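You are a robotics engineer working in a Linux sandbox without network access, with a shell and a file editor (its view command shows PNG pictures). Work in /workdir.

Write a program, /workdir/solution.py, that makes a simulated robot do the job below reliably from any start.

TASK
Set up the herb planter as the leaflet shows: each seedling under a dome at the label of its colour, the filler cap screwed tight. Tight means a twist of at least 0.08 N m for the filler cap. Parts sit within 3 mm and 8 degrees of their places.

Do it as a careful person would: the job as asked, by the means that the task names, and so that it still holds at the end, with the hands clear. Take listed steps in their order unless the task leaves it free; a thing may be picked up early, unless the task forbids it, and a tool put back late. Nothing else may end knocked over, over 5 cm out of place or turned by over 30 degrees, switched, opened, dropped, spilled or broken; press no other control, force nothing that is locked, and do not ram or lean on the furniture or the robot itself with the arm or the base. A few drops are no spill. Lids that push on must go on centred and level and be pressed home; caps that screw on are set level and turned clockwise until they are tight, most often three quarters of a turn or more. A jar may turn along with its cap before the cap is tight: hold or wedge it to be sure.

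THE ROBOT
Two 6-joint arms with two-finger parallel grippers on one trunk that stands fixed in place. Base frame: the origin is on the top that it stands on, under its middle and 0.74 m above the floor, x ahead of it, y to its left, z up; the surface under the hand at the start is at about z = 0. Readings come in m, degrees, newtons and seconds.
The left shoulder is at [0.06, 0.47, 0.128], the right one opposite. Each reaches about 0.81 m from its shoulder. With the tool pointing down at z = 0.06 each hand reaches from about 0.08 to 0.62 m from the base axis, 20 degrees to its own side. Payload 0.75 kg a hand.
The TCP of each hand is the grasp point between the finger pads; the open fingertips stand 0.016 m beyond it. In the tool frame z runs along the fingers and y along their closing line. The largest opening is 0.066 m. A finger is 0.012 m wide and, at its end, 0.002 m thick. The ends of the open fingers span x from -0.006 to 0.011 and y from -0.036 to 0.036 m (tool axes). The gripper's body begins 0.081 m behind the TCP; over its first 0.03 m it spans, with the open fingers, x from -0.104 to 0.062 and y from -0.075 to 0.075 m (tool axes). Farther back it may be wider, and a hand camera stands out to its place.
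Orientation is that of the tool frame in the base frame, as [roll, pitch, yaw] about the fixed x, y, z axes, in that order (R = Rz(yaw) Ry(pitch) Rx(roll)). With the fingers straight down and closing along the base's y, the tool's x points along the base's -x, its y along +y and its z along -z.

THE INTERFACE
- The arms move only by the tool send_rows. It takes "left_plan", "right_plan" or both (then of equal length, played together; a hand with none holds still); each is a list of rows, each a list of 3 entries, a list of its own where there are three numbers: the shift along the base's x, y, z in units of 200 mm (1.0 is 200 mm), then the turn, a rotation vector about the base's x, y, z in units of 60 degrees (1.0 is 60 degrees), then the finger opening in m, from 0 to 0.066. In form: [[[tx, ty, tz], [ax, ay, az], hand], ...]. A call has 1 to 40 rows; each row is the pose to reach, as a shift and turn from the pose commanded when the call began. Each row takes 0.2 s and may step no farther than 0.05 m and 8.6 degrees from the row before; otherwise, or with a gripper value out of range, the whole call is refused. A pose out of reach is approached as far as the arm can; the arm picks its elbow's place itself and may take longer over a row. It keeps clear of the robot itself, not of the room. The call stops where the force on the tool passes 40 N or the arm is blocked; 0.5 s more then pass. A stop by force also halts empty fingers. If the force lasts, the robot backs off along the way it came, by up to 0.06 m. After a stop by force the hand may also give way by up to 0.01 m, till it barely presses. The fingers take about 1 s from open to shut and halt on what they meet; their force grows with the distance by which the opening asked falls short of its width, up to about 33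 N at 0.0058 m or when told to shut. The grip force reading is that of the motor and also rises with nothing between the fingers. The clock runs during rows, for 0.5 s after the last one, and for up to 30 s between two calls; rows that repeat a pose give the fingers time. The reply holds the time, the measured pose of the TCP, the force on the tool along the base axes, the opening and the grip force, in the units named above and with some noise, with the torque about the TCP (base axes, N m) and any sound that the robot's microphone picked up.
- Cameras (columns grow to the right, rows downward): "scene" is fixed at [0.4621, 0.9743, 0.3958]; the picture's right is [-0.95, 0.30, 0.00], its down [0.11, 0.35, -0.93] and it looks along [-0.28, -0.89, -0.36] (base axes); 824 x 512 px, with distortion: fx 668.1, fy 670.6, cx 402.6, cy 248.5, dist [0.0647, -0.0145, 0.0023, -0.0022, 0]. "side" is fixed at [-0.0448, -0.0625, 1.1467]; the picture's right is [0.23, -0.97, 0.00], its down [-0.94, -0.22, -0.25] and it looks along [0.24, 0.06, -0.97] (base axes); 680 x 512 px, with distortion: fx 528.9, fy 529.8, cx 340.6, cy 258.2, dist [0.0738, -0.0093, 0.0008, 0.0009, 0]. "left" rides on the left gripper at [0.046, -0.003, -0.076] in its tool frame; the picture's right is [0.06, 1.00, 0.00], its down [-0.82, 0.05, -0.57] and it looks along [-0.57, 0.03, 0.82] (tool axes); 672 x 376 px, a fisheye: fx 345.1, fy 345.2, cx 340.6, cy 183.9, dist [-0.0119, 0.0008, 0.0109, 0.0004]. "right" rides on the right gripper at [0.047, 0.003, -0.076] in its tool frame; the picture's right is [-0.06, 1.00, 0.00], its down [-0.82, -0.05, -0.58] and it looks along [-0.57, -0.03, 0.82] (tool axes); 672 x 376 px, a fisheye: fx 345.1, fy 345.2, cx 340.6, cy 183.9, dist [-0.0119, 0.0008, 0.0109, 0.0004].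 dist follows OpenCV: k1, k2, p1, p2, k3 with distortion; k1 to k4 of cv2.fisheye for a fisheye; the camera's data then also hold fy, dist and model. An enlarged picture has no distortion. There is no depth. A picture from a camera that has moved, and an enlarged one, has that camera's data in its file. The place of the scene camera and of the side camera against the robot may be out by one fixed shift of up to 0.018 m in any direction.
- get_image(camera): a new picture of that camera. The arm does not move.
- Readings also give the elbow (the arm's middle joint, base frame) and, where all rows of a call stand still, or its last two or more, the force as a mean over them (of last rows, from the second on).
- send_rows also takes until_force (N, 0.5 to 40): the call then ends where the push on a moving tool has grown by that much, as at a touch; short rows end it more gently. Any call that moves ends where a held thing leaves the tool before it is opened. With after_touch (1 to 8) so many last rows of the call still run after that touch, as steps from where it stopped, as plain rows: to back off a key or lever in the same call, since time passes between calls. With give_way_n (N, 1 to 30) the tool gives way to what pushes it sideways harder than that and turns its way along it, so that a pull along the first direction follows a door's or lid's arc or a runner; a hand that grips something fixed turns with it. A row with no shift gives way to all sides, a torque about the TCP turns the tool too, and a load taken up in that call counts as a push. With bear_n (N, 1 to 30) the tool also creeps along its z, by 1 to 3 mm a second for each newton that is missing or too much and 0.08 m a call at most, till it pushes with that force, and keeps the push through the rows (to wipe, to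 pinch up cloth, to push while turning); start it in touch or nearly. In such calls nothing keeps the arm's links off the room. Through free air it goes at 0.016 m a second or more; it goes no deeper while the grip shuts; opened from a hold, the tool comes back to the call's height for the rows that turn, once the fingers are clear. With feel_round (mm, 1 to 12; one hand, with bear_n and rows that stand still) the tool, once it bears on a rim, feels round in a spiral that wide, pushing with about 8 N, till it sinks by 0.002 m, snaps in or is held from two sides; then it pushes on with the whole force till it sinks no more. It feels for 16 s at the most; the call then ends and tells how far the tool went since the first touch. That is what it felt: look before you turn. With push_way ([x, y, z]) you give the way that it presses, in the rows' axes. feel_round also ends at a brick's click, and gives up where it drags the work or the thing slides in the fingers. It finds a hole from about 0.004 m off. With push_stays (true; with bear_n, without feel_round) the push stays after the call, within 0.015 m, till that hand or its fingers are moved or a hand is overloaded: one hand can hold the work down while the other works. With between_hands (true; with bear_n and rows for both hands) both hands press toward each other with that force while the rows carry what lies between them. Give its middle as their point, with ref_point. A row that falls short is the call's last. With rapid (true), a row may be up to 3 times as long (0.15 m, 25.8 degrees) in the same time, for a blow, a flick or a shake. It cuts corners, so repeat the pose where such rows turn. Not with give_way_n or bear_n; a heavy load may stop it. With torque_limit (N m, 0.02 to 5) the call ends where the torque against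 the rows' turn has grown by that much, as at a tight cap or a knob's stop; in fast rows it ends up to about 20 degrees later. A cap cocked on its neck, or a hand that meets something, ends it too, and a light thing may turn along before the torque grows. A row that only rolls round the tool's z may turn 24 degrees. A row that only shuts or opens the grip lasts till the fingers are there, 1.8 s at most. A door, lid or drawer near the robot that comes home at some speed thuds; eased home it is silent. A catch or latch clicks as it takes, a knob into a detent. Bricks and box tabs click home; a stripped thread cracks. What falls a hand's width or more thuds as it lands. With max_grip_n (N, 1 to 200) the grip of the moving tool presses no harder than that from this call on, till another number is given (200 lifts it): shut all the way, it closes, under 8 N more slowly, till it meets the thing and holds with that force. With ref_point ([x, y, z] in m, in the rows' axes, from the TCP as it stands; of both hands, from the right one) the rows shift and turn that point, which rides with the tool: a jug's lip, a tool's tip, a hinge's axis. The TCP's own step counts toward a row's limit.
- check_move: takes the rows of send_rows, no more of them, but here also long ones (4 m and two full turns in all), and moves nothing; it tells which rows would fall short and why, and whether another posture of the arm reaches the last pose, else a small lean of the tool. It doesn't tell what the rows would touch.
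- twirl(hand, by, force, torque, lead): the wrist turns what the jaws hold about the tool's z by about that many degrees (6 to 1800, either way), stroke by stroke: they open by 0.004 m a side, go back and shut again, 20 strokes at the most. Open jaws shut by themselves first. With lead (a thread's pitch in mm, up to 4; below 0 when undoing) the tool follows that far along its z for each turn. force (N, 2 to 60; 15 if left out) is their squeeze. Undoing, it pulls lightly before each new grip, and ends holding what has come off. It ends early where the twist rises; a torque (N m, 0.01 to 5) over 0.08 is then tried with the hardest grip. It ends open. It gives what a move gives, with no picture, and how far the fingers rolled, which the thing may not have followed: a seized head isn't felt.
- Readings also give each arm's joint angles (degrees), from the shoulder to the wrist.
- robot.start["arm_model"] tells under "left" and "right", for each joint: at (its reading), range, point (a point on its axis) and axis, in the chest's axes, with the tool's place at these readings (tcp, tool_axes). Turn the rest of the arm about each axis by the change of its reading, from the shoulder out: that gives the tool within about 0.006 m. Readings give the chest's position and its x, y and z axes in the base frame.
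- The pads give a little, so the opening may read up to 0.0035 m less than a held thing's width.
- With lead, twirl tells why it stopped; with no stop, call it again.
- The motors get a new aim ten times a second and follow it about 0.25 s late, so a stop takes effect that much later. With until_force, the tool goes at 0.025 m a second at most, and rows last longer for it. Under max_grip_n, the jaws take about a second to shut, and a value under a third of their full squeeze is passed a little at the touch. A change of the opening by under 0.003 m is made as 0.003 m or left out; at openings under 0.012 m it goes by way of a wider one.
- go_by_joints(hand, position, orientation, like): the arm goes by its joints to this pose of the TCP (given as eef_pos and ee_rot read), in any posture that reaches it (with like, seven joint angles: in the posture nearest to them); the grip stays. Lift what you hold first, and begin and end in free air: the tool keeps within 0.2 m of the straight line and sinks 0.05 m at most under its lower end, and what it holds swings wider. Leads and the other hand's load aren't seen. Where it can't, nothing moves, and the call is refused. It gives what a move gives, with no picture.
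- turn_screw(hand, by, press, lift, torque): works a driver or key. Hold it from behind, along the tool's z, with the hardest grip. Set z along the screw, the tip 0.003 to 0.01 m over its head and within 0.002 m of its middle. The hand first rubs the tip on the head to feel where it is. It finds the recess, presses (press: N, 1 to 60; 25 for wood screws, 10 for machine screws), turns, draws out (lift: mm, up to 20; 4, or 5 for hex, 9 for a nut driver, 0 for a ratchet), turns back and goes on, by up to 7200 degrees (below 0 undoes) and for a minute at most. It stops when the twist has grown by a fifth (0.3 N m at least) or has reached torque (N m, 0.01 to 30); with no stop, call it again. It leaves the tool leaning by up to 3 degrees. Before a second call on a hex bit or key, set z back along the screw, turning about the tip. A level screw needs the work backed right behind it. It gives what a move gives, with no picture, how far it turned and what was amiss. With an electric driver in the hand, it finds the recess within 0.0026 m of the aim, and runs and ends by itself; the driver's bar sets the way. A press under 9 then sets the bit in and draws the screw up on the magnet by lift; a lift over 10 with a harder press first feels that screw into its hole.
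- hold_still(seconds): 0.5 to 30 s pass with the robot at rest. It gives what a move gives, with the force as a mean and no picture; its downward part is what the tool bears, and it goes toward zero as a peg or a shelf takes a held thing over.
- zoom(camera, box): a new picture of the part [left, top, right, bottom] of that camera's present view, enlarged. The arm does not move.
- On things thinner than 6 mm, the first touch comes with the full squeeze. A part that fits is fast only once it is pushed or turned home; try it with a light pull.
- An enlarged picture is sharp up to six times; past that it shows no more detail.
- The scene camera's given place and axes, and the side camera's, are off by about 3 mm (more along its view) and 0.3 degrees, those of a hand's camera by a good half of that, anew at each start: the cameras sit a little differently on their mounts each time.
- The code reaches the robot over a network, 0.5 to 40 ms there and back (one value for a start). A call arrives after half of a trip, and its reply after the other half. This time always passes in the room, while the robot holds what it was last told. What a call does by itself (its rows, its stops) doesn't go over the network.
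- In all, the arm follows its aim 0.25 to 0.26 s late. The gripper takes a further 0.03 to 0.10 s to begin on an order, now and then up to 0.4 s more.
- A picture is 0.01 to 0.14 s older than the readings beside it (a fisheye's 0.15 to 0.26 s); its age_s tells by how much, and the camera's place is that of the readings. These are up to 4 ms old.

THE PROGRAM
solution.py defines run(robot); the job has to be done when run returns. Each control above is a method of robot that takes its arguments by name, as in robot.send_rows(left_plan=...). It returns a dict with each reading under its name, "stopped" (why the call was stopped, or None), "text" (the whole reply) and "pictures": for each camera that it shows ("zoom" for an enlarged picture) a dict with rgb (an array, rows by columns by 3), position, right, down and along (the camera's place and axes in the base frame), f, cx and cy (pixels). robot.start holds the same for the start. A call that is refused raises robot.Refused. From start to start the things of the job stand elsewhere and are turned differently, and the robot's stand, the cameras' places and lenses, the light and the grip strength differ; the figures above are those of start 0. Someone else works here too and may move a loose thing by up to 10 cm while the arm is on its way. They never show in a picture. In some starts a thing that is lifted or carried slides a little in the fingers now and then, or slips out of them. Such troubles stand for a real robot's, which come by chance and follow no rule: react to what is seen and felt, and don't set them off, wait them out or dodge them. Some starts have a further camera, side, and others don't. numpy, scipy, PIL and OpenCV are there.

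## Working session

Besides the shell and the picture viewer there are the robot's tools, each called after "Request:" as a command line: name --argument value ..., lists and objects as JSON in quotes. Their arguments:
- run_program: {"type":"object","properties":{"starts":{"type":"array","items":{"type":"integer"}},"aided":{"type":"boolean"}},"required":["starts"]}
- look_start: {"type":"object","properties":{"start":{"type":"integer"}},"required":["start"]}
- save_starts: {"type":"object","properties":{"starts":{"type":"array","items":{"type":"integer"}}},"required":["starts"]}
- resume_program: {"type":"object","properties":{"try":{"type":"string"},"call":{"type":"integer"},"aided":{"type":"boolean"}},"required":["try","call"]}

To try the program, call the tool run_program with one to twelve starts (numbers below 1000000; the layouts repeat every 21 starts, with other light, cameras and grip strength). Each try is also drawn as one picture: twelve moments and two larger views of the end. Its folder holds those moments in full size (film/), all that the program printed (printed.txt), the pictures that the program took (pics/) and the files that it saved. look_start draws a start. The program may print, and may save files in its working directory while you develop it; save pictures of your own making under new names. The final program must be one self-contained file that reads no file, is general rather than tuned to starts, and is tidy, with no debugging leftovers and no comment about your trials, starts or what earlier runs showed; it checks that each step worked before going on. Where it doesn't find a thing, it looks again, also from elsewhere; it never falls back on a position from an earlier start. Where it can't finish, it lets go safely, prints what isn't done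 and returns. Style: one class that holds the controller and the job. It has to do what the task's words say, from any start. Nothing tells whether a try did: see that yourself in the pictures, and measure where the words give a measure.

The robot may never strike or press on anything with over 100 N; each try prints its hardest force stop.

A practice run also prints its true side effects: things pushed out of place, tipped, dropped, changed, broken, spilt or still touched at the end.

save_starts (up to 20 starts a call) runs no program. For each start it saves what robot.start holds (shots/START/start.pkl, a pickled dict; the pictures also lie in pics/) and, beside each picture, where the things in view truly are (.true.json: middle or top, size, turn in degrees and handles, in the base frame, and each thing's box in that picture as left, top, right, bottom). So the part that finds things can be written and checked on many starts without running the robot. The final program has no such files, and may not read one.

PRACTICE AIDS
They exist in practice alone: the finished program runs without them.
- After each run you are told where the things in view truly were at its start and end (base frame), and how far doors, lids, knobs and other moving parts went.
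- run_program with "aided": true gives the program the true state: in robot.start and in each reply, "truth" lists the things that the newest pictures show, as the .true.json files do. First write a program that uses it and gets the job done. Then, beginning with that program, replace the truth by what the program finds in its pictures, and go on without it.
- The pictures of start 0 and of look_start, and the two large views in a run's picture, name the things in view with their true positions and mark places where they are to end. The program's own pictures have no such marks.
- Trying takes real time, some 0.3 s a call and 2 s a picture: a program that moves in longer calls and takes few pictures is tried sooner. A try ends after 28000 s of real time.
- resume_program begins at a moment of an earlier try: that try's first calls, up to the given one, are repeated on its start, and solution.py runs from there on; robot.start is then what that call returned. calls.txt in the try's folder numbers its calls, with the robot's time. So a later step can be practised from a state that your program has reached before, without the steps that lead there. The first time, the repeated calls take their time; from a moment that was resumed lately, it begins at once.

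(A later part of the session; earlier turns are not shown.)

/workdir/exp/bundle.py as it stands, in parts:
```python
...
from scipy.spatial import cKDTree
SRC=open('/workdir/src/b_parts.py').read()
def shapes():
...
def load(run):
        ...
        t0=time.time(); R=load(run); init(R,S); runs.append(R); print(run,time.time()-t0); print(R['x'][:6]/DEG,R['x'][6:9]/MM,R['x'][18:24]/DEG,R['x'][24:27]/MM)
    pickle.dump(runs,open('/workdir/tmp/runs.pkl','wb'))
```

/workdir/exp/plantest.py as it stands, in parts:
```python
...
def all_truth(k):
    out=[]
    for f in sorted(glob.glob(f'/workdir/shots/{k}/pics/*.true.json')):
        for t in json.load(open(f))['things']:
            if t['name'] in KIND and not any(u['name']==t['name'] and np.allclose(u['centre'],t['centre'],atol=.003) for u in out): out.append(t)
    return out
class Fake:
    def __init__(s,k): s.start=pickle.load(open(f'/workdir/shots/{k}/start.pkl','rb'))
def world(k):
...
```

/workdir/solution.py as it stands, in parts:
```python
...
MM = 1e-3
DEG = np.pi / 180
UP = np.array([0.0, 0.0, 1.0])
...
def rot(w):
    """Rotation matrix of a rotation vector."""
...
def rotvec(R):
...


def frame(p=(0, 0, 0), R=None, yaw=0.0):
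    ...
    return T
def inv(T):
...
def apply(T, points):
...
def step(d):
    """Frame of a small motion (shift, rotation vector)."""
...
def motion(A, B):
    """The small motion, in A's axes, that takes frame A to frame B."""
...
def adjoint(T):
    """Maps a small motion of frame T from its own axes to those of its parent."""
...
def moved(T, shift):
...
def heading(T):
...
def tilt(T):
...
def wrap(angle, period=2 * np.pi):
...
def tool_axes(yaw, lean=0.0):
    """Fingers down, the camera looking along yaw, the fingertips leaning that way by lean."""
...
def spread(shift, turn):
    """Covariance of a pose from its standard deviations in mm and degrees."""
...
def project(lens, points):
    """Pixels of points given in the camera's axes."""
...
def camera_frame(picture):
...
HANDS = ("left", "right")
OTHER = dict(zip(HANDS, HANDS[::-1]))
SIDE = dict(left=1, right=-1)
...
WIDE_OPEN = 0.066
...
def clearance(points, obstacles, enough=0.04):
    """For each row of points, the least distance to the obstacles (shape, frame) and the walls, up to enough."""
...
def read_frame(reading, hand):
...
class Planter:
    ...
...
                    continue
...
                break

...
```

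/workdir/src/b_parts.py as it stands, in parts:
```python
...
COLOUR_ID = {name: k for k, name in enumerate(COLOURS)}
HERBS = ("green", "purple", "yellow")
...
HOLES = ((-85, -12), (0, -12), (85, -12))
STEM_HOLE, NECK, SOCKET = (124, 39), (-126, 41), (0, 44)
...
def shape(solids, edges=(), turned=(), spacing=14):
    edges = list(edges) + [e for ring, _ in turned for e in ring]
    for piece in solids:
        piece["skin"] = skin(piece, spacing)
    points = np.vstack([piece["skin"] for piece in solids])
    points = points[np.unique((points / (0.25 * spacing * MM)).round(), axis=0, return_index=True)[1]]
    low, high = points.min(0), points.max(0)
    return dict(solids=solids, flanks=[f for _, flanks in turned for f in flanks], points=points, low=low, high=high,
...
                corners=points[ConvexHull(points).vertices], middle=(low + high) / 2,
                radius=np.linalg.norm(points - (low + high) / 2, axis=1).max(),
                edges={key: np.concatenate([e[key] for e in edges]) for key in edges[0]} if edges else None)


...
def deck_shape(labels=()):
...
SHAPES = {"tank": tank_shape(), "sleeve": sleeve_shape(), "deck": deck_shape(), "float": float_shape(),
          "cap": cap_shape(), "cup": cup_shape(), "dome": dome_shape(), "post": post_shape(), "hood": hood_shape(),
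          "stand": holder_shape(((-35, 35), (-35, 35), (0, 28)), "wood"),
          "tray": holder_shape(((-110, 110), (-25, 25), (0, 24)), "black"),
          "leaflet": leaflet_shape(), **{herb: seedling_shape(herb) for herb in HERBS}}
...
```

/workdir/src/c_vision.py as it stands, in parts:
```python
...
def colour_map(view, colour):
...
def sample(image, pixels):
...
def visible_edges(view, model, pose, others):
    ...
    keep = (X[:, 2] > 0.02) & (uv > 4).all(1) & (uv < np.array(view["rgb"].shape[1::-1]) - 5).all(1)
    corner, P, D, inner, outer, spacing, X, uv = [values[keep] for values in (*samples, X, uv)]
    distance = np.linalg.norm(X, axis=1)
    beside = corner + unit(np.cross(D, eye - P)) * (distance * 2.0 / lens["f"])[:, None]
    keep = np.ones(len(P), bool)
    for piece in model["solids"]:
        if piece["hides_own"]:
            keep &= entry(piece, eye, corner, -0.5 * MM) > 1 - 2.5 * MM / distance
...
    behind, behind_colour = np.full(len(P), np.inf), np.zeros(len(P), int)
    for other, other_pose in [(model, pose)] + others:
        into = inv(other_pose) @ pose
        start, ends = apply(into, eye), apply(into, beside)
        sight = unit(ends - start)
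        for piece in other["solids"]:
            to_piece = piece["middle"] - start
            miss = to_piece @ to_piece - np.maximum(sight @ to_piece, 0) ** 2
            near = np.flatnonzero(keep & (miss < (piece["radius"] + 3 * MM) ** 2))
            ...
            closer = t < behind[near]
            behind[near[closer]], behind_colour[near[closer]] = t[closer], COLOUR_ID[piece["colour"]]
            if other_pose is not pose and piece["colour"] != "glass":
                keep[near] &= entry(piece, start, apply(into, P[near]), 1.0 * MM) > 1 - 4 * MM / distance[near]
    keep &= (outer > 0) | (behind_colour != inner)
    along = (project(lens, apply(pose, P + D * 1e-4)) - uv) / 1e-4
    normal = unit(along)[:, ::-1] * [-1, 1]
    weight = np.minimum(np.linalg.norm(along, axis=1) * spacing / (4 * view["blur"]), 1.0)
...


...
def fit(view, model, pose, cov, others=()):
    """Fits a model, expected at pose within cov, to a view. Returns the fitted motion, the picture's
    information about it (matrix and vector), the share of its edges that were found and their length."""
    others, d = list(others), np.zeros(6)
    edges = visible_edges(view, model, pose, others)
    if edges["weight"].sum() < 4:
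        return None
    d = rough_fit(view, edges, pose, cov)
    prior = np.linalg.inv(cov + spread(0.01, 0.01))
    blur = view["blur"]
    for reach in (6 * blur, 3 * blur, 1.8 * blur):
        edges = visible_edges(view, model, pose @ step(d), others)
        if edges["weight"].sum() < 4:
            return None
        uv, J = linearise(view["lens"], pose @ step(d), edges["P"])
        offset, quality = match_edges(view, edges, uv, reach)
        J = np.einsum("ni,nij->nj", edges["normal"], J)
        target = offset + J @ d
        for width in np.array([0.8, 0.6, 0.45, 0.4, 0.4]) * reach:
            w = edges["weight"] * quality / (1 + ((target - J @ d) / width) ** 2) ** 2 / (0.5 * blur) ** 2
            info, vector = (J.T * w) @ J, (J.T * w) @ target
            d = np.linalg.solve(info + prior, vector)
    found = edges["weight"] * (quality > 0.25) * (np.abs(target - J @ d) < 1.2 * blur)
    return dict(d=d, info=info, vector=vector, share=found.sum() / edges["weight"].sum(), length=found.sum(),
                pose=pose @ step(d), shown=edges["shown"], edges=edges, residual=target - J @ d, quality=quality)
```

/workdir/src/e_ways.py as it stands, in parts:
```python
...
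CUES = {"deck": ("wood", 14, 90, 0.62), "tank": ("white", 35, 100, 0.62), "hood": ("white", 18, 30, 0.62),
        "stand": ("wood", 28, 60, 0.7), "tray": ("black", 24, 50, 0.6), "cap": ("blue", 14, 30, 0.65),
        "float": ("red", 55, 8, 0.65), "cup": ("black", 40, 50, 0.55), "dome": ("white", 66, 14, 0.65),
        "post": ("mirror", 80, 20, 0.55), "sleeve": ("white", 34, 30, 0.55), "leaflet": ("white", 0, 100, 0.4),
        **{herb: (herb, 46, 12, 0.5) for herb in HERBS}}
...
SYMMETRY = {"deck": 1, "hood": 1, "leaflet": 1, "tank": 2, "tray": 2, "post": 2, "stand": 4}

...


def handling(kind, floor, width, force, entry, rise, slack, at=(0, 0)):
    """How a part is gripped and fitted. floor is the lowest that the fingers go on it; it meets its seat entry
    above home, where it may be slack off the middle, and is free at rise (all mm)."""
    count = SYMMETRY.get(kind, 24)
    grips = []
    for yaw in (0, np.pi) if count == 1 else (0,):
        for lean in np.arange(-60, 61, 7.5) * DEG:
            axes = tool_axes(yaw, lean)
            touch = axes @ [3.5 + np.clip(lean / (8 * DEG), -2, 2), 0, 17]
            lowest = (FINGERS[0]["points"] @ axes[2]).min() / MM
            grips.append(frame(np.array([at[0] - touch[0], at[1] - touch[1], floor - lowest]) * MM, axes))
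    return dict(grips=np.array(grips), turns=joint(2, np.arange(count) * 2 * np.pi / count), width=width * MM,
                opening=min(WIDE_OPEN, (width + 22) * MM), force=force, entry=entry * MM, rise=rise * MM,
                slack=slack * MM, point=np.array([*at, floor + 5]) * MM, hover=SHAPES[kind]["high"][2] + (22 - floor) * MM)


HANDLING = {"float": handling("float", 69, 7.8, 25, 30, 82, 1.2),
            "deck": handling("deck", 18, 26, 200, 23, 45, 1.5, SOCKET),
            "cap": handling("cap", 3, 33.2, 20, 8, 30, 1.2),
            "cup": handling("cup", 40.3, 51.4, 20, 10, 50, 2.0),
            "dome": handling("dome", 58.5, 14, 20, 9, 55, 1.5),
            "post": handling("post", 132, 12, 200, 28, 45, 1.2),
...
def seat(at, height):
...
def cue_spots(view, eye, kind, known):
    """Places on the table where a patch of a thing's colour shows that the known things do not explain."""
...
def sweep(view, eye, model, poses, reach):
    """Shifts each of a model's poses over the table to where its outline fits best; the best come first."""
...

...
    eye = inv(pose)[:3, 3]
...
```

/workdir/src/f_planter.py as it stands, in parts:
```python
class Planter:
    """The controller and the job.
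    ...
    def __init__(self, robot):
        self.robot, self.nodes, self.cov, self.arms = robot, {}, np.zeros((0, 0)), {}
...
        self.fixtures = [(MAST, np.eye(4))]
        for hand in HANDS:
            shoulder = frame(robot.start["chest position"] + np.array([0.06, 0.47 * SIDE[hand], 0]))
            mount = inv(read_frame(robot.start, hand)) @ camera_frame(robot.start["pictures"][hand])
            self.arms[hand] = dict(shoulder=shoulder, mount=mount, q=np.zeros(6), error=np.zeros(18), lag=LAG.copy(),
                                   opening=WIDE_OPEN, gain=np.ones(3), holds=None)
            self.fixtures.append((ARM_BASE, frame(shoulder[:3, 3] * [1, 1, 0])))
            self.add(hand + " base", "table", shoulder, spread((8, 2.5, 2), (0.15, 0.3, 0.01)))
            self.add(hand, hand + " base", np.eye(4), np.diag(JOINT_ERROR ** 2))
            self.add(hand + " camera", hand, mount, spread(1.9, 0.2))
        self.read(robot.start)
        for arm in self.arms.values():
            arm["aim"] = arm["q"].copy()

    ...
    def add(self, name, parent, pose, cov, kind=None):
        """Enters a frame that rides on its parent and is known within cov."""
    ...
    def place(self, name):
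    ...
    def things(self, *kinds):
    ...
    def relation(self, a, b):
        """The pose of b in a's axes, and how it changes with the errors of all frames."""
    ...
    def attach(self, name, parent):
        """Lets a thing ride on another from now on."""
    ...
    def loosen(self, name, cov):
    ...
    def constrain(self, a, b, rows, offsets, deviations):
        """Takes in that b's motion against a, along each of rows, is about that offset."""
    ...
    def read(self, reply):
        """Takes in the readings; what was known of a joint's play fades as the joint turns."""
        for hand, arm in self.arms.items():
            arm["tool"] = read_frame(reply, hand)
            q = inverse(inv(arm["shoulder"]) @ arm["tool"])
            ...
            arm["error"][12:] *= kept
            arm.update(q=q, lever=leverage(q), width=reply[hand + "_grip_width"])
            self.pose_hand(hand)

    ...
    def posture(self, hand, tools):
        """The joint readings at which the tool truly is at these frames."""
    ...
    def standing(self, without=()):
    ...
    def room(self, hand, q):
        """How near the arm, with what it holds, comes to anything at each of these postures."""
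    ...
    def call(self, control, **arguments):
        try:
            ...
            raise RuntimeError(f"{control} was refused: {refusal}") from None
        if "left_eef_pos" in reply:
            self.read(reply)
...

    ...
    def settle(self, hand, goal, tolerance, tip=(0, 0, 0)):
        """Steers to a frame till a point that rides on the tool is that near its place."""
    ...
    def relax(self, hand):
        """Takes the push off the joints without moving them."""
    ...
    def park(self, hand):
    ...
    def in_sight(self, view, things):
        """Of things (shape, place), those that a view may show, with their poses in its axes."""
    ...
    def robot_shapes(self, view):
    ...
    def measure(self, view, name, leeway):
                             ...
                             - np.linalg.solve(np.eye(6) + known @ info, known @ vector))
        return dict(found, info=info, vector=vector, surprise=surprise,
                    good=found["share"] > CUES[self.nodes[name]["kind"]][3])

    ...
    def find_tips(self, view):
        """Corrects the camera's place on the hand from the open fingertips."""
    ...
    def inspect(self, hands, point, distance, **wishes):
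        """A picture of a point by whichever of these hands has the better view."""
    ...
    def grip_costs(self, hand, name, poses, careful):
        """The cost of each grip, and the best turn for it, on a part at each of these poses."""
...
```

```bash
cd /workdir && cat > src/g_job.py <<'EOF'
    # -------------------------------------------------------------- finding things

    def review(self, view):
        """Corrects the places of all things in a view, and notes those that are not where they should show."""
        shown = [model for model, _ in self.in_sight(view, self.standing())]
        for name in self.things():
            node = self.nodes[name]
            if node["kind"] == "leaflet" or node["parent"] in HANDS or not any(node["shape"] is model for model in shown):
                continue
            if np.linalg.norm(self.place(name)[:3, 3] - self.eye(view)[:3, 3]) < 0.5:
                seen = self.track(view, name)
                if seen:
                    self.suspects.discard(name)

    def candidates(self, view, kind):
        """Fits of a thing at the patches of its colour in a view, with the best fit for each patch."""
        model, (colour, _, width, needed), eye = SHAPES[kind], CUES[kind], self.eye(view)
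        alike = [(other, T) for other, T in self.standing() if other is SHAPES["leaflet"] or colour in other["colours"]]
        others = self.in_sight(view, self.standing() + self.robot_shapes(view))
        H = self.relation("table", view["hand"] + " camera")[1][3:]
        skew_view = np.sqrt(np.trace(H @ self.cov @ H.T) / 3) / DEG + 0.3
        count = SYMMETRY.get(kind, 36)
        for spot in cue_spots(view, eye, kind, self.in_sight(view, alike + self.robot_shapes(view))):
            poses = [frame([*spot[:2], 0], yaw=yaw * DEG) @ frame(-model["middle"] * [1, 1, 0])
                     for yaw in range(0, 360 // count, 10)]
            ranked = sweep(view, eye, model, poses, model["radius"] * 0.9 if width > 20 else 0.03)
            fits = []
            for score, T in ranked[:4 if count == 1 else 2]:
                if score > 0.25:
                    leeway = spread((6, 6, 2 + 4 * skew_view), (skew_view, skew_view, 4 if count < 36 else 0.01))
                    fits.append(fit(view, model, inv(eye) @ T, leeway, others))
            fits = [found for found in fits if found and found["share"] > needed + 0.05 and found["shown"] > 0.55]
            if fits:
                yield max(fits, key=lambda found: found["share"] * found["length"])

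    def search(self, view, names):
        """Looks in a view for those of these things that are not found yet."""
        for name in names:
            kind = name.split()[0]
            for found in self.candidates(view, kind) if name not in self.things() else ():
                T = self.eye(view) @ found["pose"]
                level = frame([*T[:2, 3], 0.002 if kind in HERBS else 0], yaw=heading(T))
                inner = apply(level, SHAPES[kind]["middle"] + (SHAPES[kind]["corners"] - SHAPES[kind]["middle"]) * 0.6)
                taken = self.standing(["leaflet"] + (["tray"] if kind in HERBS else HERBS * (kind == "tray") and list(HERBS) or []))
                if clearance(inner, taken + self.fixtures) < 0 or kind in HERBS and band_colour(view, found["pose"]) != kind:
                    continue
                self.add(name, "table", level, spread((80, 80, 2.5 if kind in HERBS else 0.2),
                                                      (0.15, 0.15, 20 if kind in SYMMETRY else 0.01)), kind)
                self.constrain(view["hand"] + " camera", name, np.eye(6), motion(level, T), [4 * MM] * 3 + [2 * DEG] * 3)
                self.track(view, name)
                break

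    def find_leaflet(self, view):
        """The leaflet stands behind the deck; its place matters only for keeping clear of it."""
        eye, model = self.eye(view), SHAPES["leaflet"]
        poses = [frame([0.55, 0, 0], yaw=yaw * DEG) for yaw in range(-102, -77, 3)]
        others = self.in_sight(view, self.standing(["leaflet"]) + self.robot_shapes(view))
        found = fit(view, model, inv(eye) @ sweep(view, eye, model, poses, 0.13)[0][1],
                    spread((10, 8, 1), (0.5, 0.5, 2)), others)
        if found and found["length"] > self.nodes["leaflet"].get("length", 60) and found["share"] > CUES["leaflet"][3]:
            T = eye @ found["pose"]
            self.nodes["leaflet"].update(pose=frame([*T[:2, 3], 0], yaw=heading(T)), length=found["length"])

    def find_sleeve(self, view):
        """Turns the tank's frame so that its sleeve is where the deck's small hole will be."""
        shares = []
        for side in (1, -1):
            self.add("sleeve", "tank", seat(np.multiply(STEM_HOLE, side), 0), spread((0.2, 0.2, 0.05), 0.01), "sleeve")
            found = self.measure(view, "sleeve", spread((1, 1, 0.3), 0.1))
            shares.append(found["share"] if found else 0)
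        self.nodes["sleeve"].update(pose=seat(STEM_HOLE, 0), kind=None)
        if max(shares) > 0.7 and min(shares) < 0.5:
            if shares[1] > shares[0]:
                self.turn_frame("tank", np.pi)
            self.nodes["sleeve"]["kind"] = "sleeve"

    def turn_frame(self, name, angle):
        node, A = self.nodes[name], adjoint(frame(yaw=-angle))
        node["pose"] = node["pose"] @ frame(yaw=angle)
        self.cov[node["at"]] = A @ self.cov[node["at"]]
        self.cov[:, node["at"]] = self.cov[:, node["at"]] @ A.T

    def find_post(self, view):
        """The post stands in the middle of its stand, one way or the other."""
        shares = []
        for yaw in (0, np.pi / 2):
            self.add("post", "stand", frame([0, 0, 4 * MM], yaw=yaw), spread((0.5, 0.5, 0.3), (0.8, 0.8, 2)), "post")
            found = self.measure(view, "post", spread(0.3, 0.3))
            shares.append(found["share"] if found and found["shown"] > 0.6 else 0)
        self.nodes["post"].update(pose=frame([0, 0, 4 * MM], yaw=np.argmax(shares) * np.pi / 2), kind=None)
        if max(shares) > 0.65 and min(shares) < max(shares) - 0.15:
            self.nodes["post"]["kind"] = "post"

    def read_labels(self, view):
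        """The labels' colours along the deck."""
        pose = inv(self.eye(view)) @ self.place("deck")
        across = np.stack(np.meshgrid(np.arange(-24, 25, 2), np.arange(-59, -47, 2), 14), -1).reshape(-1, 3)
        pixels = project(view["lens"], apply(pose, (across + np.array([[[x, 0, 0]] for x, _ in HOLES])) * MM))
        votes = np.array([(sample(colour_map(view, COLOUR_ID[herb]), pixels) > 0.5).mean(1) for herb in HERBS])
        if sorted(votes.argmax(0)) == [0, 1, 2] and votes.max(0).min() > 0.2:
            self.labels = [HERBS[k] for k in votes.argmax(0)]
            self.nodes["deck"]["shape"] = deck_shape(self.labels)

    def take_in(self, view):
        """Learns all that a view tells about things that are known and things that are still missing."""
        self.review(view)
        self.search(view, ["deck"])
        if "deck" not in self.things():
            return
        if not self.labels:
            self.read_labels(view)
        self.search(view, ["tank"])
        if "tank" in self.things() and "sleeve" not in self.things():
            self.find_sleeve(view)

    def survey(self):
        """Finds every part; the views of the planter, from several sides, also show the arms' errors."""
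        self.add("leaflet", "table", frame([0.5, 0, 0], yaw=-np.pi / 2), spread(0.01, 0.01), "leaflet")
        for hand in HANDS:
            self.park(hand)
        for hand in HANDS:
            for x, distance, slant, bearing in ((0.43, 0.4, 20, 0), (0.25, 0.36, 10, 0), (0.36, 0.36, 35, 90), (0.33, 0.34, 25, -45)):
                view = self.inspect([hand], (x, 0, 0.01), distance, slant=slant * DEG, bearing=bearing * SIDE[hand] * DEG)
                self.find_tips(view)
                self.take_in(view)
                if x > 0.4 and "deck" in self.things():
                    self.find_leaflet(view)
            for x, y in ((0.4, 0.36), (0.26, 0.3), (0.12, 0.26), (0.54, 0.4), (0.38, 0.56)):
                view = self.inspect([hand], (x, y * SIDE[hand], 0.03), 0.34, bearing=0)
                self.take_in(view)
                self.search(view, LOOSE)
                if "stand" in self.things() and "post" not in self.things():
                    self.find_post(view)
            self.park(hand)
        self.floor = 0.0

    # -------------------------------------------------------------- handling

    def confirm(self, view, name):
        """Makes sure of a thing's place in a close view."""
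        if not self.track(view, name, NUDGE):
            self.suspects.add(name)
            raise RuntimeError(f"the {name} is not where it was")
        self.review(view)

    def pick(self, hand, name, hold):
        """Grips a part, with the tool at frame hold in the part's axes, and lifts it free."""
        arm, node = self.arms[hand], self.nodes[name]
        how, planned = HANDLING[node["kind"]], self.place(name)
        arm["opening"] = WIDE_OPEN
        self.travel(hand, self.posture(hand, moved(planned @ hold, UP * how["hover"])))
        self.confirm(self.look(hand), name)
        if np.linalg.norm(motion(planned, self.place(name))[:3]) > 0.012:
            raise RuntimeError(f"the {name} was moved")
        arm["opening"] = how["opening"]
        self.steer(hand, moved(self.place(name) @ hold, UP * 0.012))
        self.confirm(self.look(hand), name)
        self.steer(hand, moved(self.place(name) @ hold, UP * 0.004))
        if self.steer(hand, self.place(name) @ hold, free=False)[2] < -0.003:
            raise RuntimeError(f"the fingers met something at the {name}")
        self.grip(hand, 0, max_grip_n=how["force"])
        if not -0.005 < arm["width"] - how["width"] < 0.002:
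            raise RuntimeError(f"the {name} is not in the grip")
        self.attach(name, hand)
        arm["holds"] = name
        self.loosen(name, spread((0.6, 2, 0.4), (1.5, 1.5, 2 if node["kind"] in SYMMETRY else 0.01)))
        closing = node["pose"][1, :3]
        rows = [np.r_[closing, np.cross(how["point"], closing)], np.r_[0, 0, 0, np.cross(UP, closing)]]
        offsets = [-apply(node["pose"], how["point"])[1], -closing[2]]
        if node["kind"] in SYMMETRY:
            rows, offsets = rows + [np.r_[0, 0, 0, np.cross([1, 0, 0], closing)]], offsets + [-closing[0]]
        self.constrain(hand, name, rows, offsets, [0.4 * MM, 1 * DEG, 0.7 * DEG][:len(rows)])
        self.steer(hand, moved(self.place(hand), UP * how["rise"]))

    def watch(self, hand, name, parent):
        """Lets the other hand look at a held part and its seat from the side."""
        foot = self.place(name)[:3, 3]
        view = self.inspect([OTHER[hand]], foot, 0.2, slant=55 * DEG, about=[name, parent])
        self.review(view)
        view = self.look(OTHER[hand], foot, 0.11)
        self.review(view)
        self.track(view, name, SLIP)

    def put(self, hand, name, parent, home):
        """Sets the held part down at frame home in its parent's axes, and lets go."""
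        arm, node = self.arms[hand], self.nodes[name]
        how = HANDLING[node["kind"]]
        entry = 0 if parent == "table" else how["entry"]

        def tool_at(height):
            return self.place(parent) @ moved(home, UP * height) @ inv(node["pose"])

        def line_up(height):
            self.settle(hand, tool_at(height), 0.6 * MM, node["pose"][:3, 3])
            view = self.look(hand)
            self.review(view)
            self.track(view, name, SLIP)

        self.travel(hand, self.posture(hand, tool_at(how["rise"])))
        self.loosen(name, spread(0.3, (0.5, 0.5, 0.01)))
        line_up(how["rise"])
        self.steer(hand, tool_at(entry + 0.012))
        line_up(entry + 0.008)
        if parent != "table" and self.doubt(parent, name) > how["slack"] / 3:
            self.watch(hand, name, parent)
        self.steer(hand, tool_at(entry + 0.005))
        self.steer(hand, tool_at(entry + 0.0025))
        for height in [entry - 0.005] * (entry > 0.012) + [0.003] * (entry > 0.005) + [-0.001, -0.004, -0.007]:
            self.steer(hand, tool_at(height), free=False)
            reached = motion(self.place(parent) @ home, self.place(name))[2]
            self.note("lower", name, height, reached)
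            if reached > height + 0.002:
                break
        if reached > 0.005:
            self.steer(hand, tool_at(how["rise"]))
            raise RuntimeError(f"the {name} does not go home")
        self.relax(hand)
        self.grip(hand, how["opening"])
        arm["holds"] = None
        if parent == "table":
            T = self.place(name)
            self.add(name, parent, frame([*T[:2, 3], 0], yaw=heading(T)),
                     spread((2, 2, 0.2), (0.15, 0.15, 1.5 if node["kind"] in SYMMETRY else 0.01)), node["kind"])
        else:
            self.attach(name, parent)
            self.loosen(name, spread((1, 1, 2), (2, 2, 1 if node["kind"] in SYMMETRY else 0.01)))
            self.constrain(parent, name, np.eye(6), motion(node["pose"], home), [0.8 * MM, 0.8 * MM, 2 * MM] + [1 * DEG] * 3)
        self.steer(hand, moved(self.place(hand), UP * how["hover"]))
        arm["opening"] = WIDE_OPEN
        self.grip(hand, WIDE_OPEN)
        self.confirm(self.look(hand), name)

    def note(self, *facts):
        pass

    def recover(self):
        """Brings both hands into free air after a step went wrong."""
        for hand, arm in self.arms.items():
            name = arm["holds"]
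            if name and arm["width"] < HANDLING[self.nodes[name]["kind"]]["width"] - 0.005:
                self.attach(name, "table")
                self.suspects.add(name)
                arm["holds"] = None
            if not arm["holds"] and arm["opening"] == 0:
                self.grip(hand, WIDE_OPEN)
            if self.room(hand, arm["q"]) < 0.012:
                self.steer(hand, moved(self.place(hand), UP * 0.04))

    def install(self, name, parent, home):
        """Takes a part to its seat, by way of the table where need be."""
        how = HANDLING[self.nodes[name]["kind"]]
        for _ in range(3):
            way = self.plan(name, self.place(parent) @ home)
            if not np.isfinite(way["cost"]):
                raise RuntimeError(f"no way to bring the {name} to its place")
            hand, (first, last) = way["hand"], how["turns"][list(way["turns"])]
            self.park(OTHER[hand])
            self.pick(hand, name, first @ how["grips"][way["grip"]])
            if way["spot"] is None:
                self.put(hand, name, parent, home @ last @ inv(first))
                self.turn_frame(name, heading(first @ inv(last)))
                return
            self.put(hand, name, "table", way["spot"] @ last @ inv(first))

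    def screw_cap(self):
        how = HANDLING["cap"]
        upright = len(how["grips"]) // 2
        costs = {hand: self.grip_costs(hand, "cap", self.place("cap")[None], True) for hand in HANDS}
        hand = min(HANDS, key=lambda hand: costs[hand][0][0, upright])
        hold = how["turns"][costs[hand][1][0, upright]] @ frame([0, 0, 0.02], tool_axes(0))
        self.park(OTHER[hand])
        self.travel(hand, self.posture(hand, moved(self.place("cap") @ hold, UP * how["hover"])))
        self.confirm(self.look(hand), "cap")
        self.arms[hand]["opening"] = 0.044
        for height in (0.012, 0.004, 0):
            self.steer(hand, moved(self.place("cap") @ hold, UP * height))
        reply = self.call("twirl", hand=hand, by=720, force=15, torque=0.15, lead=3)
        self.note(reply["text"])
        self.arms[hand]["aim"] = self.arms[hand]["q"].copy()
        self.steer(hand, moved(self.place(hand), UP * how["hover"]))
        self.grip(hand, WIDE_OPEN)
        self.loosen("cap", spread((0.5, 0.5, 3), (1, 1, 0.01)))
        self.confirm(self.look(hand), "cap")

    def steps(self):
        yield "float", "tank", seat(STEM_HOLE, 4)
        yield "deck", "tank", seat((0, 0), 64)
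        yield "cap", "deck", seat(NECK, 17)
        for k in range(3):
            yield f"cup {k + 1}", "deck", seat(HOLES[k], -22)
        for k in range(3):
            yield self.labels[k], f"cup {k + 1}", seat((0, 0), 3)
        for k in range(3):
            yield f"dome {k + 1}", f"cup {k + 1}", seat((0, 0), 39)
        yield "post", "deck", seat(SOCKET, 14)
        yield "hood", "post", seat((0, 0), 134)


def run(robot):
    Planter(robot).run()
EOF
python3 - <<'EOF'
s=open('/workdir/src/f_planter.py').read()
s=s.replace("        self.floor = 0.18\n","        self.floor, self.labels, self.suspects = 0.18, None, set()\n")
s=s.replace('''        return dict(found, info=info, vector=vector, surprise=surprise, pose=view["turn"] @ T @ step(found["d"]),
                    good=''','''        return dict(found, info=info, vector=vector, surprise=surprise,
                    good=''')
open('/workdir/src/f_planter.py','w').write(s)
s=open('/workdir/src/c_vision.py').read()
s=s.replace('''    return dict(P=P[keep], normal=normal[keep], inner=inner[keep], outer=outer[keep], weight=weight[keep])''',
'''    return dict(P=P[keep], normal=normal[keep], inner=inner[keep], outer=outer[keep], weight=weight[keep],
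                shown=spacing[keep].sum() / (samples[5].sum() - hidden + 1e-9))''')
s=s.replace('''    behind, behind_colour = np.full''','''    hidden = spacing[~keep].sum()
    behind, behind_colour = np.full''')
s=s.replace('''    return dict(d=d, info=info, vector=vector, share=found.sum() / edges["weight"].sum(), length=found.sum(),
                edges=edges,''','''    return dict(d=d, info=info, vector=vector, share=found.sum() / edges["weight"].sum(), length=found.sum(),
                pose=pose @ step(d), shown=edges["shown"], edges=edges,''')
open('/workdir/src/c_vision.py','w').write(s)
s=open('/workdir/src/b_parts.py').read()
s=s.replace('''                corners=points''','''                colours={name for name, k in COLOUR_ID.items() if any((e["a"] == k).any() for e in edges)},
                corners=points''')
open('/workdir/src/b_parts.py','w').write(s)
s=open('/workdir/src/e_ways.py').read()
s=s.replace('''def handling(''','''LOOSE = ("stand", "hood", "tray", "cap", "float", *HERBS, *(f"{kind} {k}" for kind in ("cup", "dome") for k in (1, 2, 3)))
NUDGE, SLIP = spread((6, 6, 2), (2, 2, 4)), spread((3, 3, 4), (6, 6, 2))


def handling(''',1)
s+='''def band_colour(view, pose):
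    """Which herb's colour the band of a seedling at this pose has."""
    eye = inv(pose)[:3, 3]
    angles = np.arctan2(eye[1], eye[0]) + np.linspace(-0.9, 0.9, 15)
    band = np.stack([19.1 * np.cos(angles), 19.1 * np.sin(angles), np.full(15, 46.0)], 1) * MM
    pixels = project(view["lens"], apply(pose, band))[None]
    votes = [sample(colour_map(view, COLOUR_ID[herb]), pixels).mean() for herb in HERBS]
    return HERBS[np.argmax(votes)] if max(votes) > 0.35 else None


'''
open('/workdir/src/e_ways.py','w').write(s)
EOF
cat > dev.py <<'EOF'


# ================================================================== development wrapper (not in the final program)
import pickle, time, traceback, os
np.set_printoptions(precision=2, suppress=True, linewidth=220, floatmode='fixed', sign=' ')
KIND={'planter tank':'tank','planter deck':'deck','level float':'float','planting cup':'cup','basil seedling':'green','shiso seedling':'purple','chive seedling':'yellow','seedling dome':'dome','lamp post':'post','lamp hood':'hood','filler cap':'cap','post holder':'stand','seedling holder':'tray'}
def truthT(t):
    T=frame([t['centre'][0],t['centre'][1],t['foot_top_z'][0]],yaw=t['yaw']*DEG)
    return T@frame([0,.0295,0]) if t['name']=='lamp hood' else T
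class Dev(Planter):
    def __init__(s,robot):
        s.n=0; s.t0=time.time(); s.f=open('dev.txt','w'); s.logf=open('log.pkl','wb'); s.truth=robot.start.get('truth') or []; s.time=0; s.im=None
        s.truth0=list(s.truth); os.makedirs('v',exist_ok=True); s.keep('start',{},robot.start); super().__init__(robot)
    def keep(s,control,args,r):
        pickle.dump(dict(r,control=control,args=args,n=s.n,pictures={c:dict(p) for c,p in r.get('pictures',{}).items()}),s.logf); s.logf.flush()
    def note(s,*a):
        print('%4d %5.0f %5.0f'%(s.n,s.time,time.time()-s.t0),*[('%.4f'%x if isinstance(x,float) else x) for x in a],file=s.f,flush=True)
    def call(s,control,**a):
        s.n+=1; r=super().call(control,**a); s.keep(control,a,r); s.time=r.get('t',s.time)
        if 'truth' in r: s.truth=r['truth']
        if r.get('stopped') or 'sound' in r['text'] or 'heard' in r['text']: s.note('REPLY',r.get('stopped'),[l for l in r['text'].split('\n') if not l.startswith(('left_','right_','chest','t:'))])
        return r
    def flush_view(s):
        if s.im is not None: cv2.imwrite(s.im[0],s.im[1],[cv2.IMWRITE_JPEG_QUALITY,88])
        s.im=None
    def look(s,hand,*a,**k):
        s.flush_view(); v=super().look(hand,*a,**k); sc=2 if v['blur']==1 else 1
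        s.im=['v/%04d.jpg'%s.n,cv2.resize(np.clip(v['rgb'][...,::-1]*1.2,0,255).astype(np.uint8),None,fx=sc,fy=sc,interpolation=cv2.INTER_CUBIC),sc]
        cv2.putText(s.im[1],'%d %s'%(s.n,hand),(5,20),0,.7,(0,255,255),2); s.note('look',hand,'zoom' if sc==1 else '','tcp',s.place(hand)[:3,3]*1e3); return v
    def measure(s,view,name,leeway):
        r=super().measure(view,name,leeway); s.fits.append(r); return r
    fits=[]
    def true_error(s,name):
        """estimate minus truth, both relative to the tank"""
        kind=s.nodes[name]['kind']; T=s.place(name); c=[t for t in s.truth if KIND.get(t['name'])==kind]
        if not c: return ''
        mid=apply(T,SHAPES[kind]['middle']); t=min(c,key=lambda t:np.linalg.norm(mid-t['centre'])); e=(mid-t['centre'])/MM
        return 'err %s tilt %.1f/%s'%(e,tilt(T)/DEG,t['tilt'])+(' yaw %.1f'%(wrap(heading(T)-t['yaw']*DEG,2*np.pi/SYMMETRY[kind])/DEG) if kind in SYMMETRY else '')
    def track(s,view,name,leeway=None):
        s.fits=[]; ok=super().track(view,name,leeway); rs=[r for r in s.fits if r]
        if rs:
            r=rs[-1] if len(rs)>1 and rs[-1]['share']>rs[0]['share']+.08 else rs[0]; sc=s.im[2] if s.im else 1
            for u,q,e in zip(project(view['lens'],apply(r['pose'],r['edges']['P'])),r['quality'],r['residual']) if s.im else ():
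                cv2.circle(s.im[1],tuple(int(x) for x in np.round(((u+.5)*sc-.5)*8)),7,(0,255,0) if q>.25 and abs(e)<1.2*view['blur'] else (0,0,255) if q>.25 else (255,0,255),-1,shift=3)
            s.note('   ',name.ljust(7),ok,'sh %.2f len %3d shown %.2f chi %4.1f'%(r['share'],r['length'],r['shown'],r['surprise']),'d',r['d'][:3]/MM,r['d'][3:]/DEG,s.true_error(name))
        return ok
    def steer(s,hand,goal,free=True,**k):
        m=super().steer(hand,goal,free,**k); s.note('steer',hand,'free' if free else 'touch','miss',m/MM,'rot',motion(s.place(hand),goal)[3:]/DEG,'z %.1f'%(goal[2,3]/MM),'lag',(s.arms[hand]['aim']-s.arms[hand]['q'])/DEG); return m
    def travel(s,hand,goal):
        super().travel(hand,goal); s.note('travel',hand,'miss',(goal-s.arms[hand]['q'])/DEG,'lag',(s.arms[hand]['aim']-s.arms[hand]['q'])/DEG)
    def grip(s,hand,opening,**k):
        super().grip(hand,opening,**k); s.note('grip',hand,float(opening),'width %.1f'%(s.arms[hand]['width']/MM))
    def doubt(s,a,b):
        d=super().doubt(a,b); s.note('doubt',a,b,'%.2f'%(d/MM)); return d
    def plan(s,name,goal):
        w=super().plan(name,goal); s.note('PLAN',name,w['hand'],'lean',(w['grip']%17-8)*7.5,'cost %.1f'%w['cost'],None if w['spot'] is None else w['spot'][:2,3]); return w
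    def state(s):
        for h,a in s.arms.items(): s.note(h,'offsets',a['error'][:6]/DEG,'base',(s.place(h+' base')[:3,3]-a['shoulder'][:3,3])/MM,'mount',motion(a['mount'],s.nodes[h+' camera']['pose'])[:3]/MM)
        for name in s.things():
            s.note('  =',name.ljust(7),s.nodes[name]['parent'].ljust(7),s.nodes[name]['pose'][:3,3]/MM,'yaw %.1f'%(heading(s.nodes[name]['pose'])/DEG),s.true_error(name) if name not in('leaflet','sleeve') else '')
    def save(s,tag):
        keep={k:v for k,v in s.__dict__.items() if k not in('robot','f','logf','im','fits','t0')}
        keep['nodes']={k:dict(v,shape=None) for k,v in s.nodes.items()}; keep['fixtures']=None
        pickle.dump(keep,open('state_%04d.pkl'%s.n,'wb')); s.note('STATE',tag,s.n)
    def fill_from_truth(s):
        for t in s.truth0:
            kind=KIND.get(t['name'])
            if not kind: continue
            T=truthT(t)
            if any(np.linalg.norm(s.place(n)[:2,3]-T[:2,3])<.025 for n in s.things(kind)): continue
            names=[n for n in (*LOOSE,'deck','tank','post') if n.split()[0]==kind]; name=([n for n in names if n not in s.things()] or names)[0]
            s.note('FROM TRUTH',name); print('FROM TRUTH',name); s.add(name,'table',T,spread((5,5,.3),(.2,.2,1 if kind in SYMMETRY else .01)),kind)
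        s.labels=s.labels or list(HERBS)
    def run(s):
        try:
            s.survey(); s.truth=s.truth0; s.state(); s.fill_from_truth(); s.save('survey')
            for name,parent,home in s.steps():
                for k in range(2):
                    try:
                        s.install(name,parent,home); s.note('DONE',name,motion(home,s.nodes[name]['pose'])[:3]/MM,[t for t in s.truth if KIND.get(t['name'])==s.nodes[name]['kind']])
                        if name=='cap': s.screw_cap()
                        s.save(name); break
                    except RuntimeError as e:
                        s.note('TROUBLE',name,e); print(s.n,'TROUBLE',name,e); s.recover()
                        if any(a['holds'] for a in s.arms.values()): return
                else: return
            s.park('left'); s.park('right')
        except Exception:
            s.note(traceback.format_exc()); print(traceback.format_exc()[-600:])
        finally:
            s.flush_view(); s.state(); print('calls',s.n,'real %.0f'%(time.time()-s.t0))
def run(robot):
    Dev(robot).run()
EOF
cat > build.py <<'EOF'
import sys,glob
s=''.join(open(f).read() for f in sorted(glob.glob('/workdir/src/[a-z]_*.py')))
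if 'dev' in sys.argv: s+=open('/workdir/dev.py').read()
open('/workdir/solution.py','w').write(s); compile(s,'solution.py','exec'); print(len(s.split('\n')),'lines')
EOF
python3 - <<'EOF'
s=open('/workdir/src/g_job.py').read()
s=s.replace('''taken = self.standing(["leaflet"] + (["tray"] if kind in HERBS else HERBS * (kind == "tray") and list(HERBS) or []))''','''taken = self.standing(["leaflet", *(["tray"] if kind in HERBS else HERBS if kind == "tray" else [])])''')
open('/workdir/src/g_job.py','w').write(s)
EOF
python3 build.py dev && cat > exp/dry.py <<'EOF'
# dry run: a perfect robot with blank pictures, to catch coding errors
import sys,os,pickle
os.chdir('/workdir/tmp'); exec(open('/workdir/solution.py').read())
class R:
    class Refused(Exception): pass
    def __init__(s,k):
        import json,glob
        s.start=pickle.load(open(f'/workdir/shots/{k}/start.pkl','rb')); s.T={h:read_frame(s.start,h) for h in HANDS}; s.w={h:.066 for h in HANDS}
        out=[]
        for f in sorted(glob.glob(f'/workdir/shots/{k}/pics/*.true.json')):
            for t in json.load(open(f))['things']:
                if not any(u['name']==t['name'] and np.allclose(u['centre'],t['centre'],atol=.003) for u in out): out.append(t)
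        s.start['truth']=out; s.M={h:inv(s.T[h])@camera_frame(s.start['pictures'][h]) for h in HANDS}
    def reply(s):
        r=dict(stopped=None,text='',t=0)
        for h in HANDS: r.update({h+'_eef_pos':s.T[h][:3,3],h+'_ee_rot':Rotation.from_matrix(s.T[h][:3,:3]).as_euler('xyz',degrees=True),h+'_grip_width':s.w[h]})
        return r
    def send_rows(s,**k):
        for h in HANDS:
            if h+'_plan' in k:
                rows=k[h+'_plan']; p,Q=np.zeros(3),np.eye(3); assert len(rows)<=40
                for a,b,c in rows:
                    P,W=np.array(a)*.2,rot(np.array(b)*60*DEG); assert np.linalg.norm(P-p)<=.05 and np.linalg.norm(rotvec(W@Q.T))<=8.6*DEG; p,Q=P,W
                s.T[h]=frame(s.T[h][:3,3]+p,Q@s.T[h][:3,:3]); s.w[h]=c or HANDLING[D.cur]['width']
        return s.reply()
    def twirl(s,**k): return s.reply()
    def get_image(s,camera):
        C=s.T[camera]@s.M[camera]; return dict(text='',pictures={camera:dict(s.start['pictures'][camera],position=C[:3,3],right=C[:3,0],down=C[:3,1],along=C[:3,2])})
    def zoom(s,camera,box): return dict(text='',pictures=dict(zoom=s.get_image(camera)['pictures'][camera]))
class Dry(Dev):
    def track(s,view,name,leeway=None): return True
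    def search(s,view,names): pass
    def pick(s,hand,name,hold): s.cur=s.nodes[name]['kind']; super().pick(hand,name,hold)
D=Dry(R(int(sys.argv[1]))); D.run()
EOF
python3 exp/dry.py 0 | tail -20; grep -E "PLAN|TROUBLE|DONE" tmp/dev.txt | cut -c1-120 | head -40
```

```text
1670 lines
FROM TRUTH tank
FROM TRUTH float
FROM TRUTH deck
FROM TRUTH cup 1
FROM TRUTH green
FROM TRUTH dome 1
FROM TRUTH cup 2
FROM TRUTH purple
FROM TRUTH dome 2
FROM TRUTH cup 3
FROM TRUTH yellow
FROM TRUTH dome 3
FROM TRUTH post
FROM TRUTH hood
FROM TRUTH cap
FROM TRUTH stand
calls 505 real 29
  44     0     3 PLAN float right lean 0.0000 cost 0.1 None
  73     0     4 DONE float [ 0.00  0.01 -1.88] [{'name': 'level float', 'centre': [0.525, -0.233, 0.045], 'size': [0.02
  73     0     4 PLAN deck left lean 0.0000 cost 0.1 None
 104     0     6 DONE deck [ 0.02  0.01 -1.59] [{'name': 'planter deck', 'centre': [0.384, 0.065, 0.021], 'size': [0.3, 
 104     0    14 PLAN cap right lean 0.0000 cost 2.3 [ 0.35 -0.00]
 129     0    15 PLAN cap left lean 0.0000 cost 0.3 None
 160     0    16 DONE cap [ 0.02  0.02 -1.06] [{'name': 'filler cap', 'centre': [0.367, -0.197, 0.008], 'size': [0.034, 
 170     0    16 PLAN cup 1 left lean 0.0000 cost 0.1 None
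 199     0    17 DONE cup 1 [-0.03  0.04 -1.13] [{'name': 'planting cup', 'centre': [0.071, 0.277, 0.024], 'size': [0.05
 199     0    17 PLAN cup 2 left lean 0.0000 cost 0.1 None
 229     0    18 DONE cup 2 [-0.00  0.00 -1.64] [{'name': 'planting cup', 'centre': [0.071, 0.277, 0.024], 'size': [0.05
 229     0    18 PLAN cup 3 left lean 0.0000 cost 0.1 None
 260     0    19 DONE cup 3 [-0.01  0.03 -1.57] [{'name': 'planting cup', 'centre': [0.071, 0.277, 0.024], 'size': [0.05
 260     0    19 PLAN green left lean 0.0000 cost 0.0 None
 288     0    20 DONE green [-0.02  0.04 -2.35] [{'name': 'basil seedling', 'centre': [0.31, 0.299, 0.044], 'size': [0.0
 288     0    20 PLAN purple left lean 0.0000 cost 0.0 None
 318     0    21 DONE purple [-0.01  0.03 -2.32] [{'name': 'shiso seedling', 'centre': [0.328, 0.536, 0.04], 'size': [0.
 318     0    21 PLAN yellow left lean 0.0000 cost 0.0 None
 349     0    22 DONE yellow [-0.01  0.04 -2.34] [{'name': 'chive seedling', 'centre': [0.31, 0.45, 0.044], 'size': [0.0
 349     0    23 PLAN dome 1 left lean -30.0000 cost 1.5 None
 380     0    23 DONE dome 1 [-0.03  0.05 -1.38] [{'name': 'seedling dome', 'centre': [0.275, -0.158, 0.035], 'size': [0
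 380     0    24 PLAN dome 2 right lean -15.0000 cost 0.6 None
 409     0    25 DONE dome 2 [-0.00 -0.03 -1.06] [{'name': 'seedling dome', 'centre': [0.275, -0.158, 0.035], 'size': [0
 409     0    25 PLAN dome 3 right lean 0.0000 cost 0.0 None
 439     0    26 DONE dome 3 [ 0.02  0.03 -0.82] [{'name': 'seedling dome', 'centre': [0.275, -0.158, 0.035], 'size': [0
 439     0    26 PLAN post right lean -22.5000 cost 1.4 None
 471     0    27 DONE post [-0.01  0.01 -1.67] [{'name': 'lamp post', 'centre': [0.289, -0.376, 0.084], 'size': [0.02, 0
 471     0    27 PLAN hood left lean 0.0000 cost 0.2 None
 502     0    29 DONE hood [-0.00 -0.01 -2.08] [{'name': 'lamp hood', 'centre': [0.423, 0.374, 0.015], 'size': [0.23, 0.
```

Request:
run_program --starts '[0,4,9]' --aided true

```text
start 0: the program ran to its end; ended at 521 s after 234 calls; force stops 0; side effects: hp cup is still touched; picture: runs/008_start0/film.png
truly, at the start (base frame, m): planter tank middle [0.218, 0.074, 0.035], turned -94.0 degrees; level float middle [0.525, -0.233, 0.045], turned 39.0 degrees; planter deck middle [0.384, 0.065, 0.021], turned -91.0 degrees; planting cup middle [0.071, 0.277, 0.024], turned -131.0 degrees; basil seedling middle [0.31, 0.299, 0.044], turned -90.0 degrees; seedling dome middle [0.275, -0.158, 0.035], turned -106.0 degrees; planting cup middle [0.178, 0.311, 0.024], turned 155.0 degrees; shiso seedling middle [0.328, 0.536, 0.04], turned -144.0 degrees; seedling dome middle [0.171, -0.136, 0.035], turned -81.0 degrees; planting cup middle [0.217, 0.411, 0.024], turned 12.0 degrees; chive seedling middle [0.31, 0.45, 0.044], turned -136.0 degrees; seedling dome middle [0.051, -0.32, 0.035], turned -74.0 degrees; lamp post middle [0.289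, -0.376, 0.084], turned -126.0 degrees; lamp hood middle [0.423, 0.374, 0.015], turned -91.0 degrees; filler cap middle [0.367, -0.197, 0.008], turned -136.0 degrees; post holder middle [0.289, -0.376, 0.014], turned -126.0 degrees
truly, at the end (base frame, m): planter tank middle [0.218, 0.073, 0.035], turned -94.0 degrees; level float middle [0.249, -0.052, 0.053], turned 112.0 degrees; planter deck middle [0.219, 0.073, 0.085], turned -94.0 degrees; planting cup middle [0.071, 0.277, 0.024], turned -131.0 degrees; basil seedling middle [0.31, 0.299, 0.044], turned -90.0 degrees; seedling dome middle [0.275, -0.158, 0.035], turned -106.0 degrees; planting cup middle [0.212, 0.157, 0.066], turned 131.0 degrees; shiso seedling middle [0.328, 0.536, 0.04], turned -144.0 degrees; seedling dome middle [0.171, -0.136, 0.035], turned -81.0 degrees; planting cup middle [0.207, 0.073, 0.115], turned -33.0 degrees; chive seedling middle [0.31, 0.45, 0.044], turned -136.0 degrees; seedling dome middle [0.051, -0.32, 0.035], turned -74.0 degrees; lamp post middle [0.289, -0.376, 0.084], turned -126.0 degrees; lamp hood middle [0.423, 0.374, 0.015], turned -91.0 degrees; filler cap middle [0.268, 0.196, 0.089], turned 100.0 degrees; post holder middle [0.289, -0.376, 0.014], turned -126.0 degrees
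208 TROUBLE cup 2 the cup 2 is not in the grip
234 TROUBLE cup 2 the cup 2 does not go home
calls 234 real 547

start 4: the program ran to its end; ended at 499 s after 223 calls; force stops 0; side effects: none; picture: runs/008_start4/film.png
truly, at the start (base frame, m): planter tank middle [0.175, -0.021, 0.035], turned 106.0 degrees; level float middle [0.447, -0.395, 0.045], turned -35.0 degrees; planter deck middle [0.401, -0.071, 0.021], turned -87.0 degrees; planting cup middle [0.117, 0.22, 0.024], turned -64.0 degrees; basil seedling middle [0.338, 0.149, 0.044], turned -93.0 degrees; seedling dome middle [0.215, -0.247, 0.035], turned 33.0 degrees; planting cup middle [0.155, 0.361, 0.024], turned 86.0 degrees; shiso seedling middle [0.445, 0.328, 0.04], turned 164.0 degrees; seedling dome middle [0.303, -0.311, 0.035], turned 84.0 degrees; planting cup middle [0.227, 0.275, 0.024], turned -76.0 degrees; chive seedling middle [0.342, 0.224, 0.044], turned -23.0 degrees; seedling dome middle [0.208, -0.373, 0.035], turned 152.0 degrees; lamp post middle [0.341, -0.514, 0.084], turned -55.0 degrees; lamp hood middle [0.567, 0.302, 0.015], turned 85.0 degrees; filler cap middle [0.384, -0.385, 0.008], turned -162.0 degrees; seedling holder middle [0.342, 0.224, 0.012], turned -93.0 degrees
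truly, at the end (base frame, m): planter tank middle [0.175, -0.023, 0.035], turned 106.0 degrees; level float middle [0.104, 0.085, 0.053], turned -166.0 degrees; planter deck middle [0.175, -0.023, 0.085], turned 106.0 degrees; planting cup middle [0.118, 0.219, 0.024], turned -60.0 degrees; basil seedling middle [0.338, 0.149, 0.044], turned -93.0 degrees; seedling dome middle [0.215, -0.247, 0.035], turned 33.0 degrees; planting cup middle [0.155, 0.361, 0.024], turned 86.0 degrees; shiso seedling middle [0.445, 0.328, 0.04], turned 164.0 degrees; seedling dome middle [0.303, -0.311, 0.035], turned 84.0 degrees; planting cup middle [0.21, -0.101, 0.066], turned 104.0 degrees; chive seedling middle [0.342, 0.224, 0.044], turned -23.0 degrees; seedling dome middle [0.208, -0.373, 0.035], turned 152.0 degrees; lamp post middle [0.341, -0.514, 0.084], turned -55.0 degrees; lamp hood middle [0.567, 0.302, 0.015], turned 85.0 degrees; filler cap middle [0.171, -0.155, 0.089], turned 20.0 degrees; seedling holder middle [0.342, 0.224, 0.012], turned -93.0 degrees
75 TROUBLE float the float is not where it was
212 TROUBLE cup 2 the cup 2 is not in the grip
221 TROUBLE cup 2 the cup 2 is not in the grip
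calls 223 real 487

start 9: the program ran to its end; ended at 244 s after 102 calls; force stops 0; side effects: hp deck is still touched; picture: runs/008_start9/film.png
truly, at the start (base frame, m): planter tank middle [0.241, -0.072, 0.035], turned -101.0 degrees; level float middle [0.362, -0.439, 0.045], turned 142.0 degrees; planter deck middle [0.422, -0.158, 0.021], turned -91.0 degrees; planting cup middle [0.192, 0.223, 0.024], turned -145.0 degrees; basil seedling middle [0.475, 0.084, 0.04], turned -54.0 degrees; seedling dome middle [0.108, -0.305, 0.035], turned -176.0 degrees; planting cup middle [0.271, 0.401, 0.024], turned 74.0 degrees; shiso seedling middle [0.34, 0.3, 0.044], turned -62.0 degrees; seedling dome middle [0.292, -0.345, 0.035], turned -149.0 degrees; planting cup middle [0.081, 0.32, 0.024], turned -164.0 degrees; chive seedling middle [0.33, 0.225, 0.044], turned -27.0 degrees; seedling dome middle [0.245, -0.491, 0.035], turned -10.0 degrees; lamp post middle [0.459, -0.473, 0.084], turned -70.0 degrees; lamp hood middle [0.469, 0.283, 0.015], turned 90.0 degrees; filler cap middle [0.413, -0.367, 0.008], turned -116.0 degrees; seedling holder middle [0.33, 0.225, 0.012], turned -97.0 degrees
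truly, at the end (base frame, m): planter tank middle [0.241, -0.072, 0.035], turned -101.0 degrees; level float middle [0.23, 0.055, 0.053], turned 56.0 degrees; planter deck middle [0.241, -0.072, 0.131], turned 78.0 degrees; planting cup middle [0.192, 0.223, 0.024], turned -145.0 degrees; basil seedling middle [0.475, 0.084, 0.04], turned -54.0 degrees; seedling dome middle [0.108, -0.305, 0.035], turned -176.0 degrees; planting cup middle [0.271, 0.401, 0.024], turned 74.0 degrees; shiso seedling middle [0.34, 0.3, 0.044], turned -62.0 degrees; seedling dome middle [0.292, -0.345, 0.035], turned -149.0 degrees; planting cup middle [0.081, 0.32, 0.024], turned -164.0 degrees; chive seedling middle [0.33, 0.225, 0.044], turned -27.0 degrees; seedling dome middle [0.245, -0.491, 0.035], turned -10.0 degrees; lamp post middle [0.459, -0.473, 0.084], turned -70.0 degrees; lamp hood middle [0.469, 0.283, 0.015], turned 90.0 degrees; filler cap middle [0.413, -0.367, 0.008], turned -116.0 degrees; seedling holder middle [0.33, 0.225, 0.012], turned -97.0 degrees
102 TROUBLE deck the deck does not go home
calls 102 real 242
```

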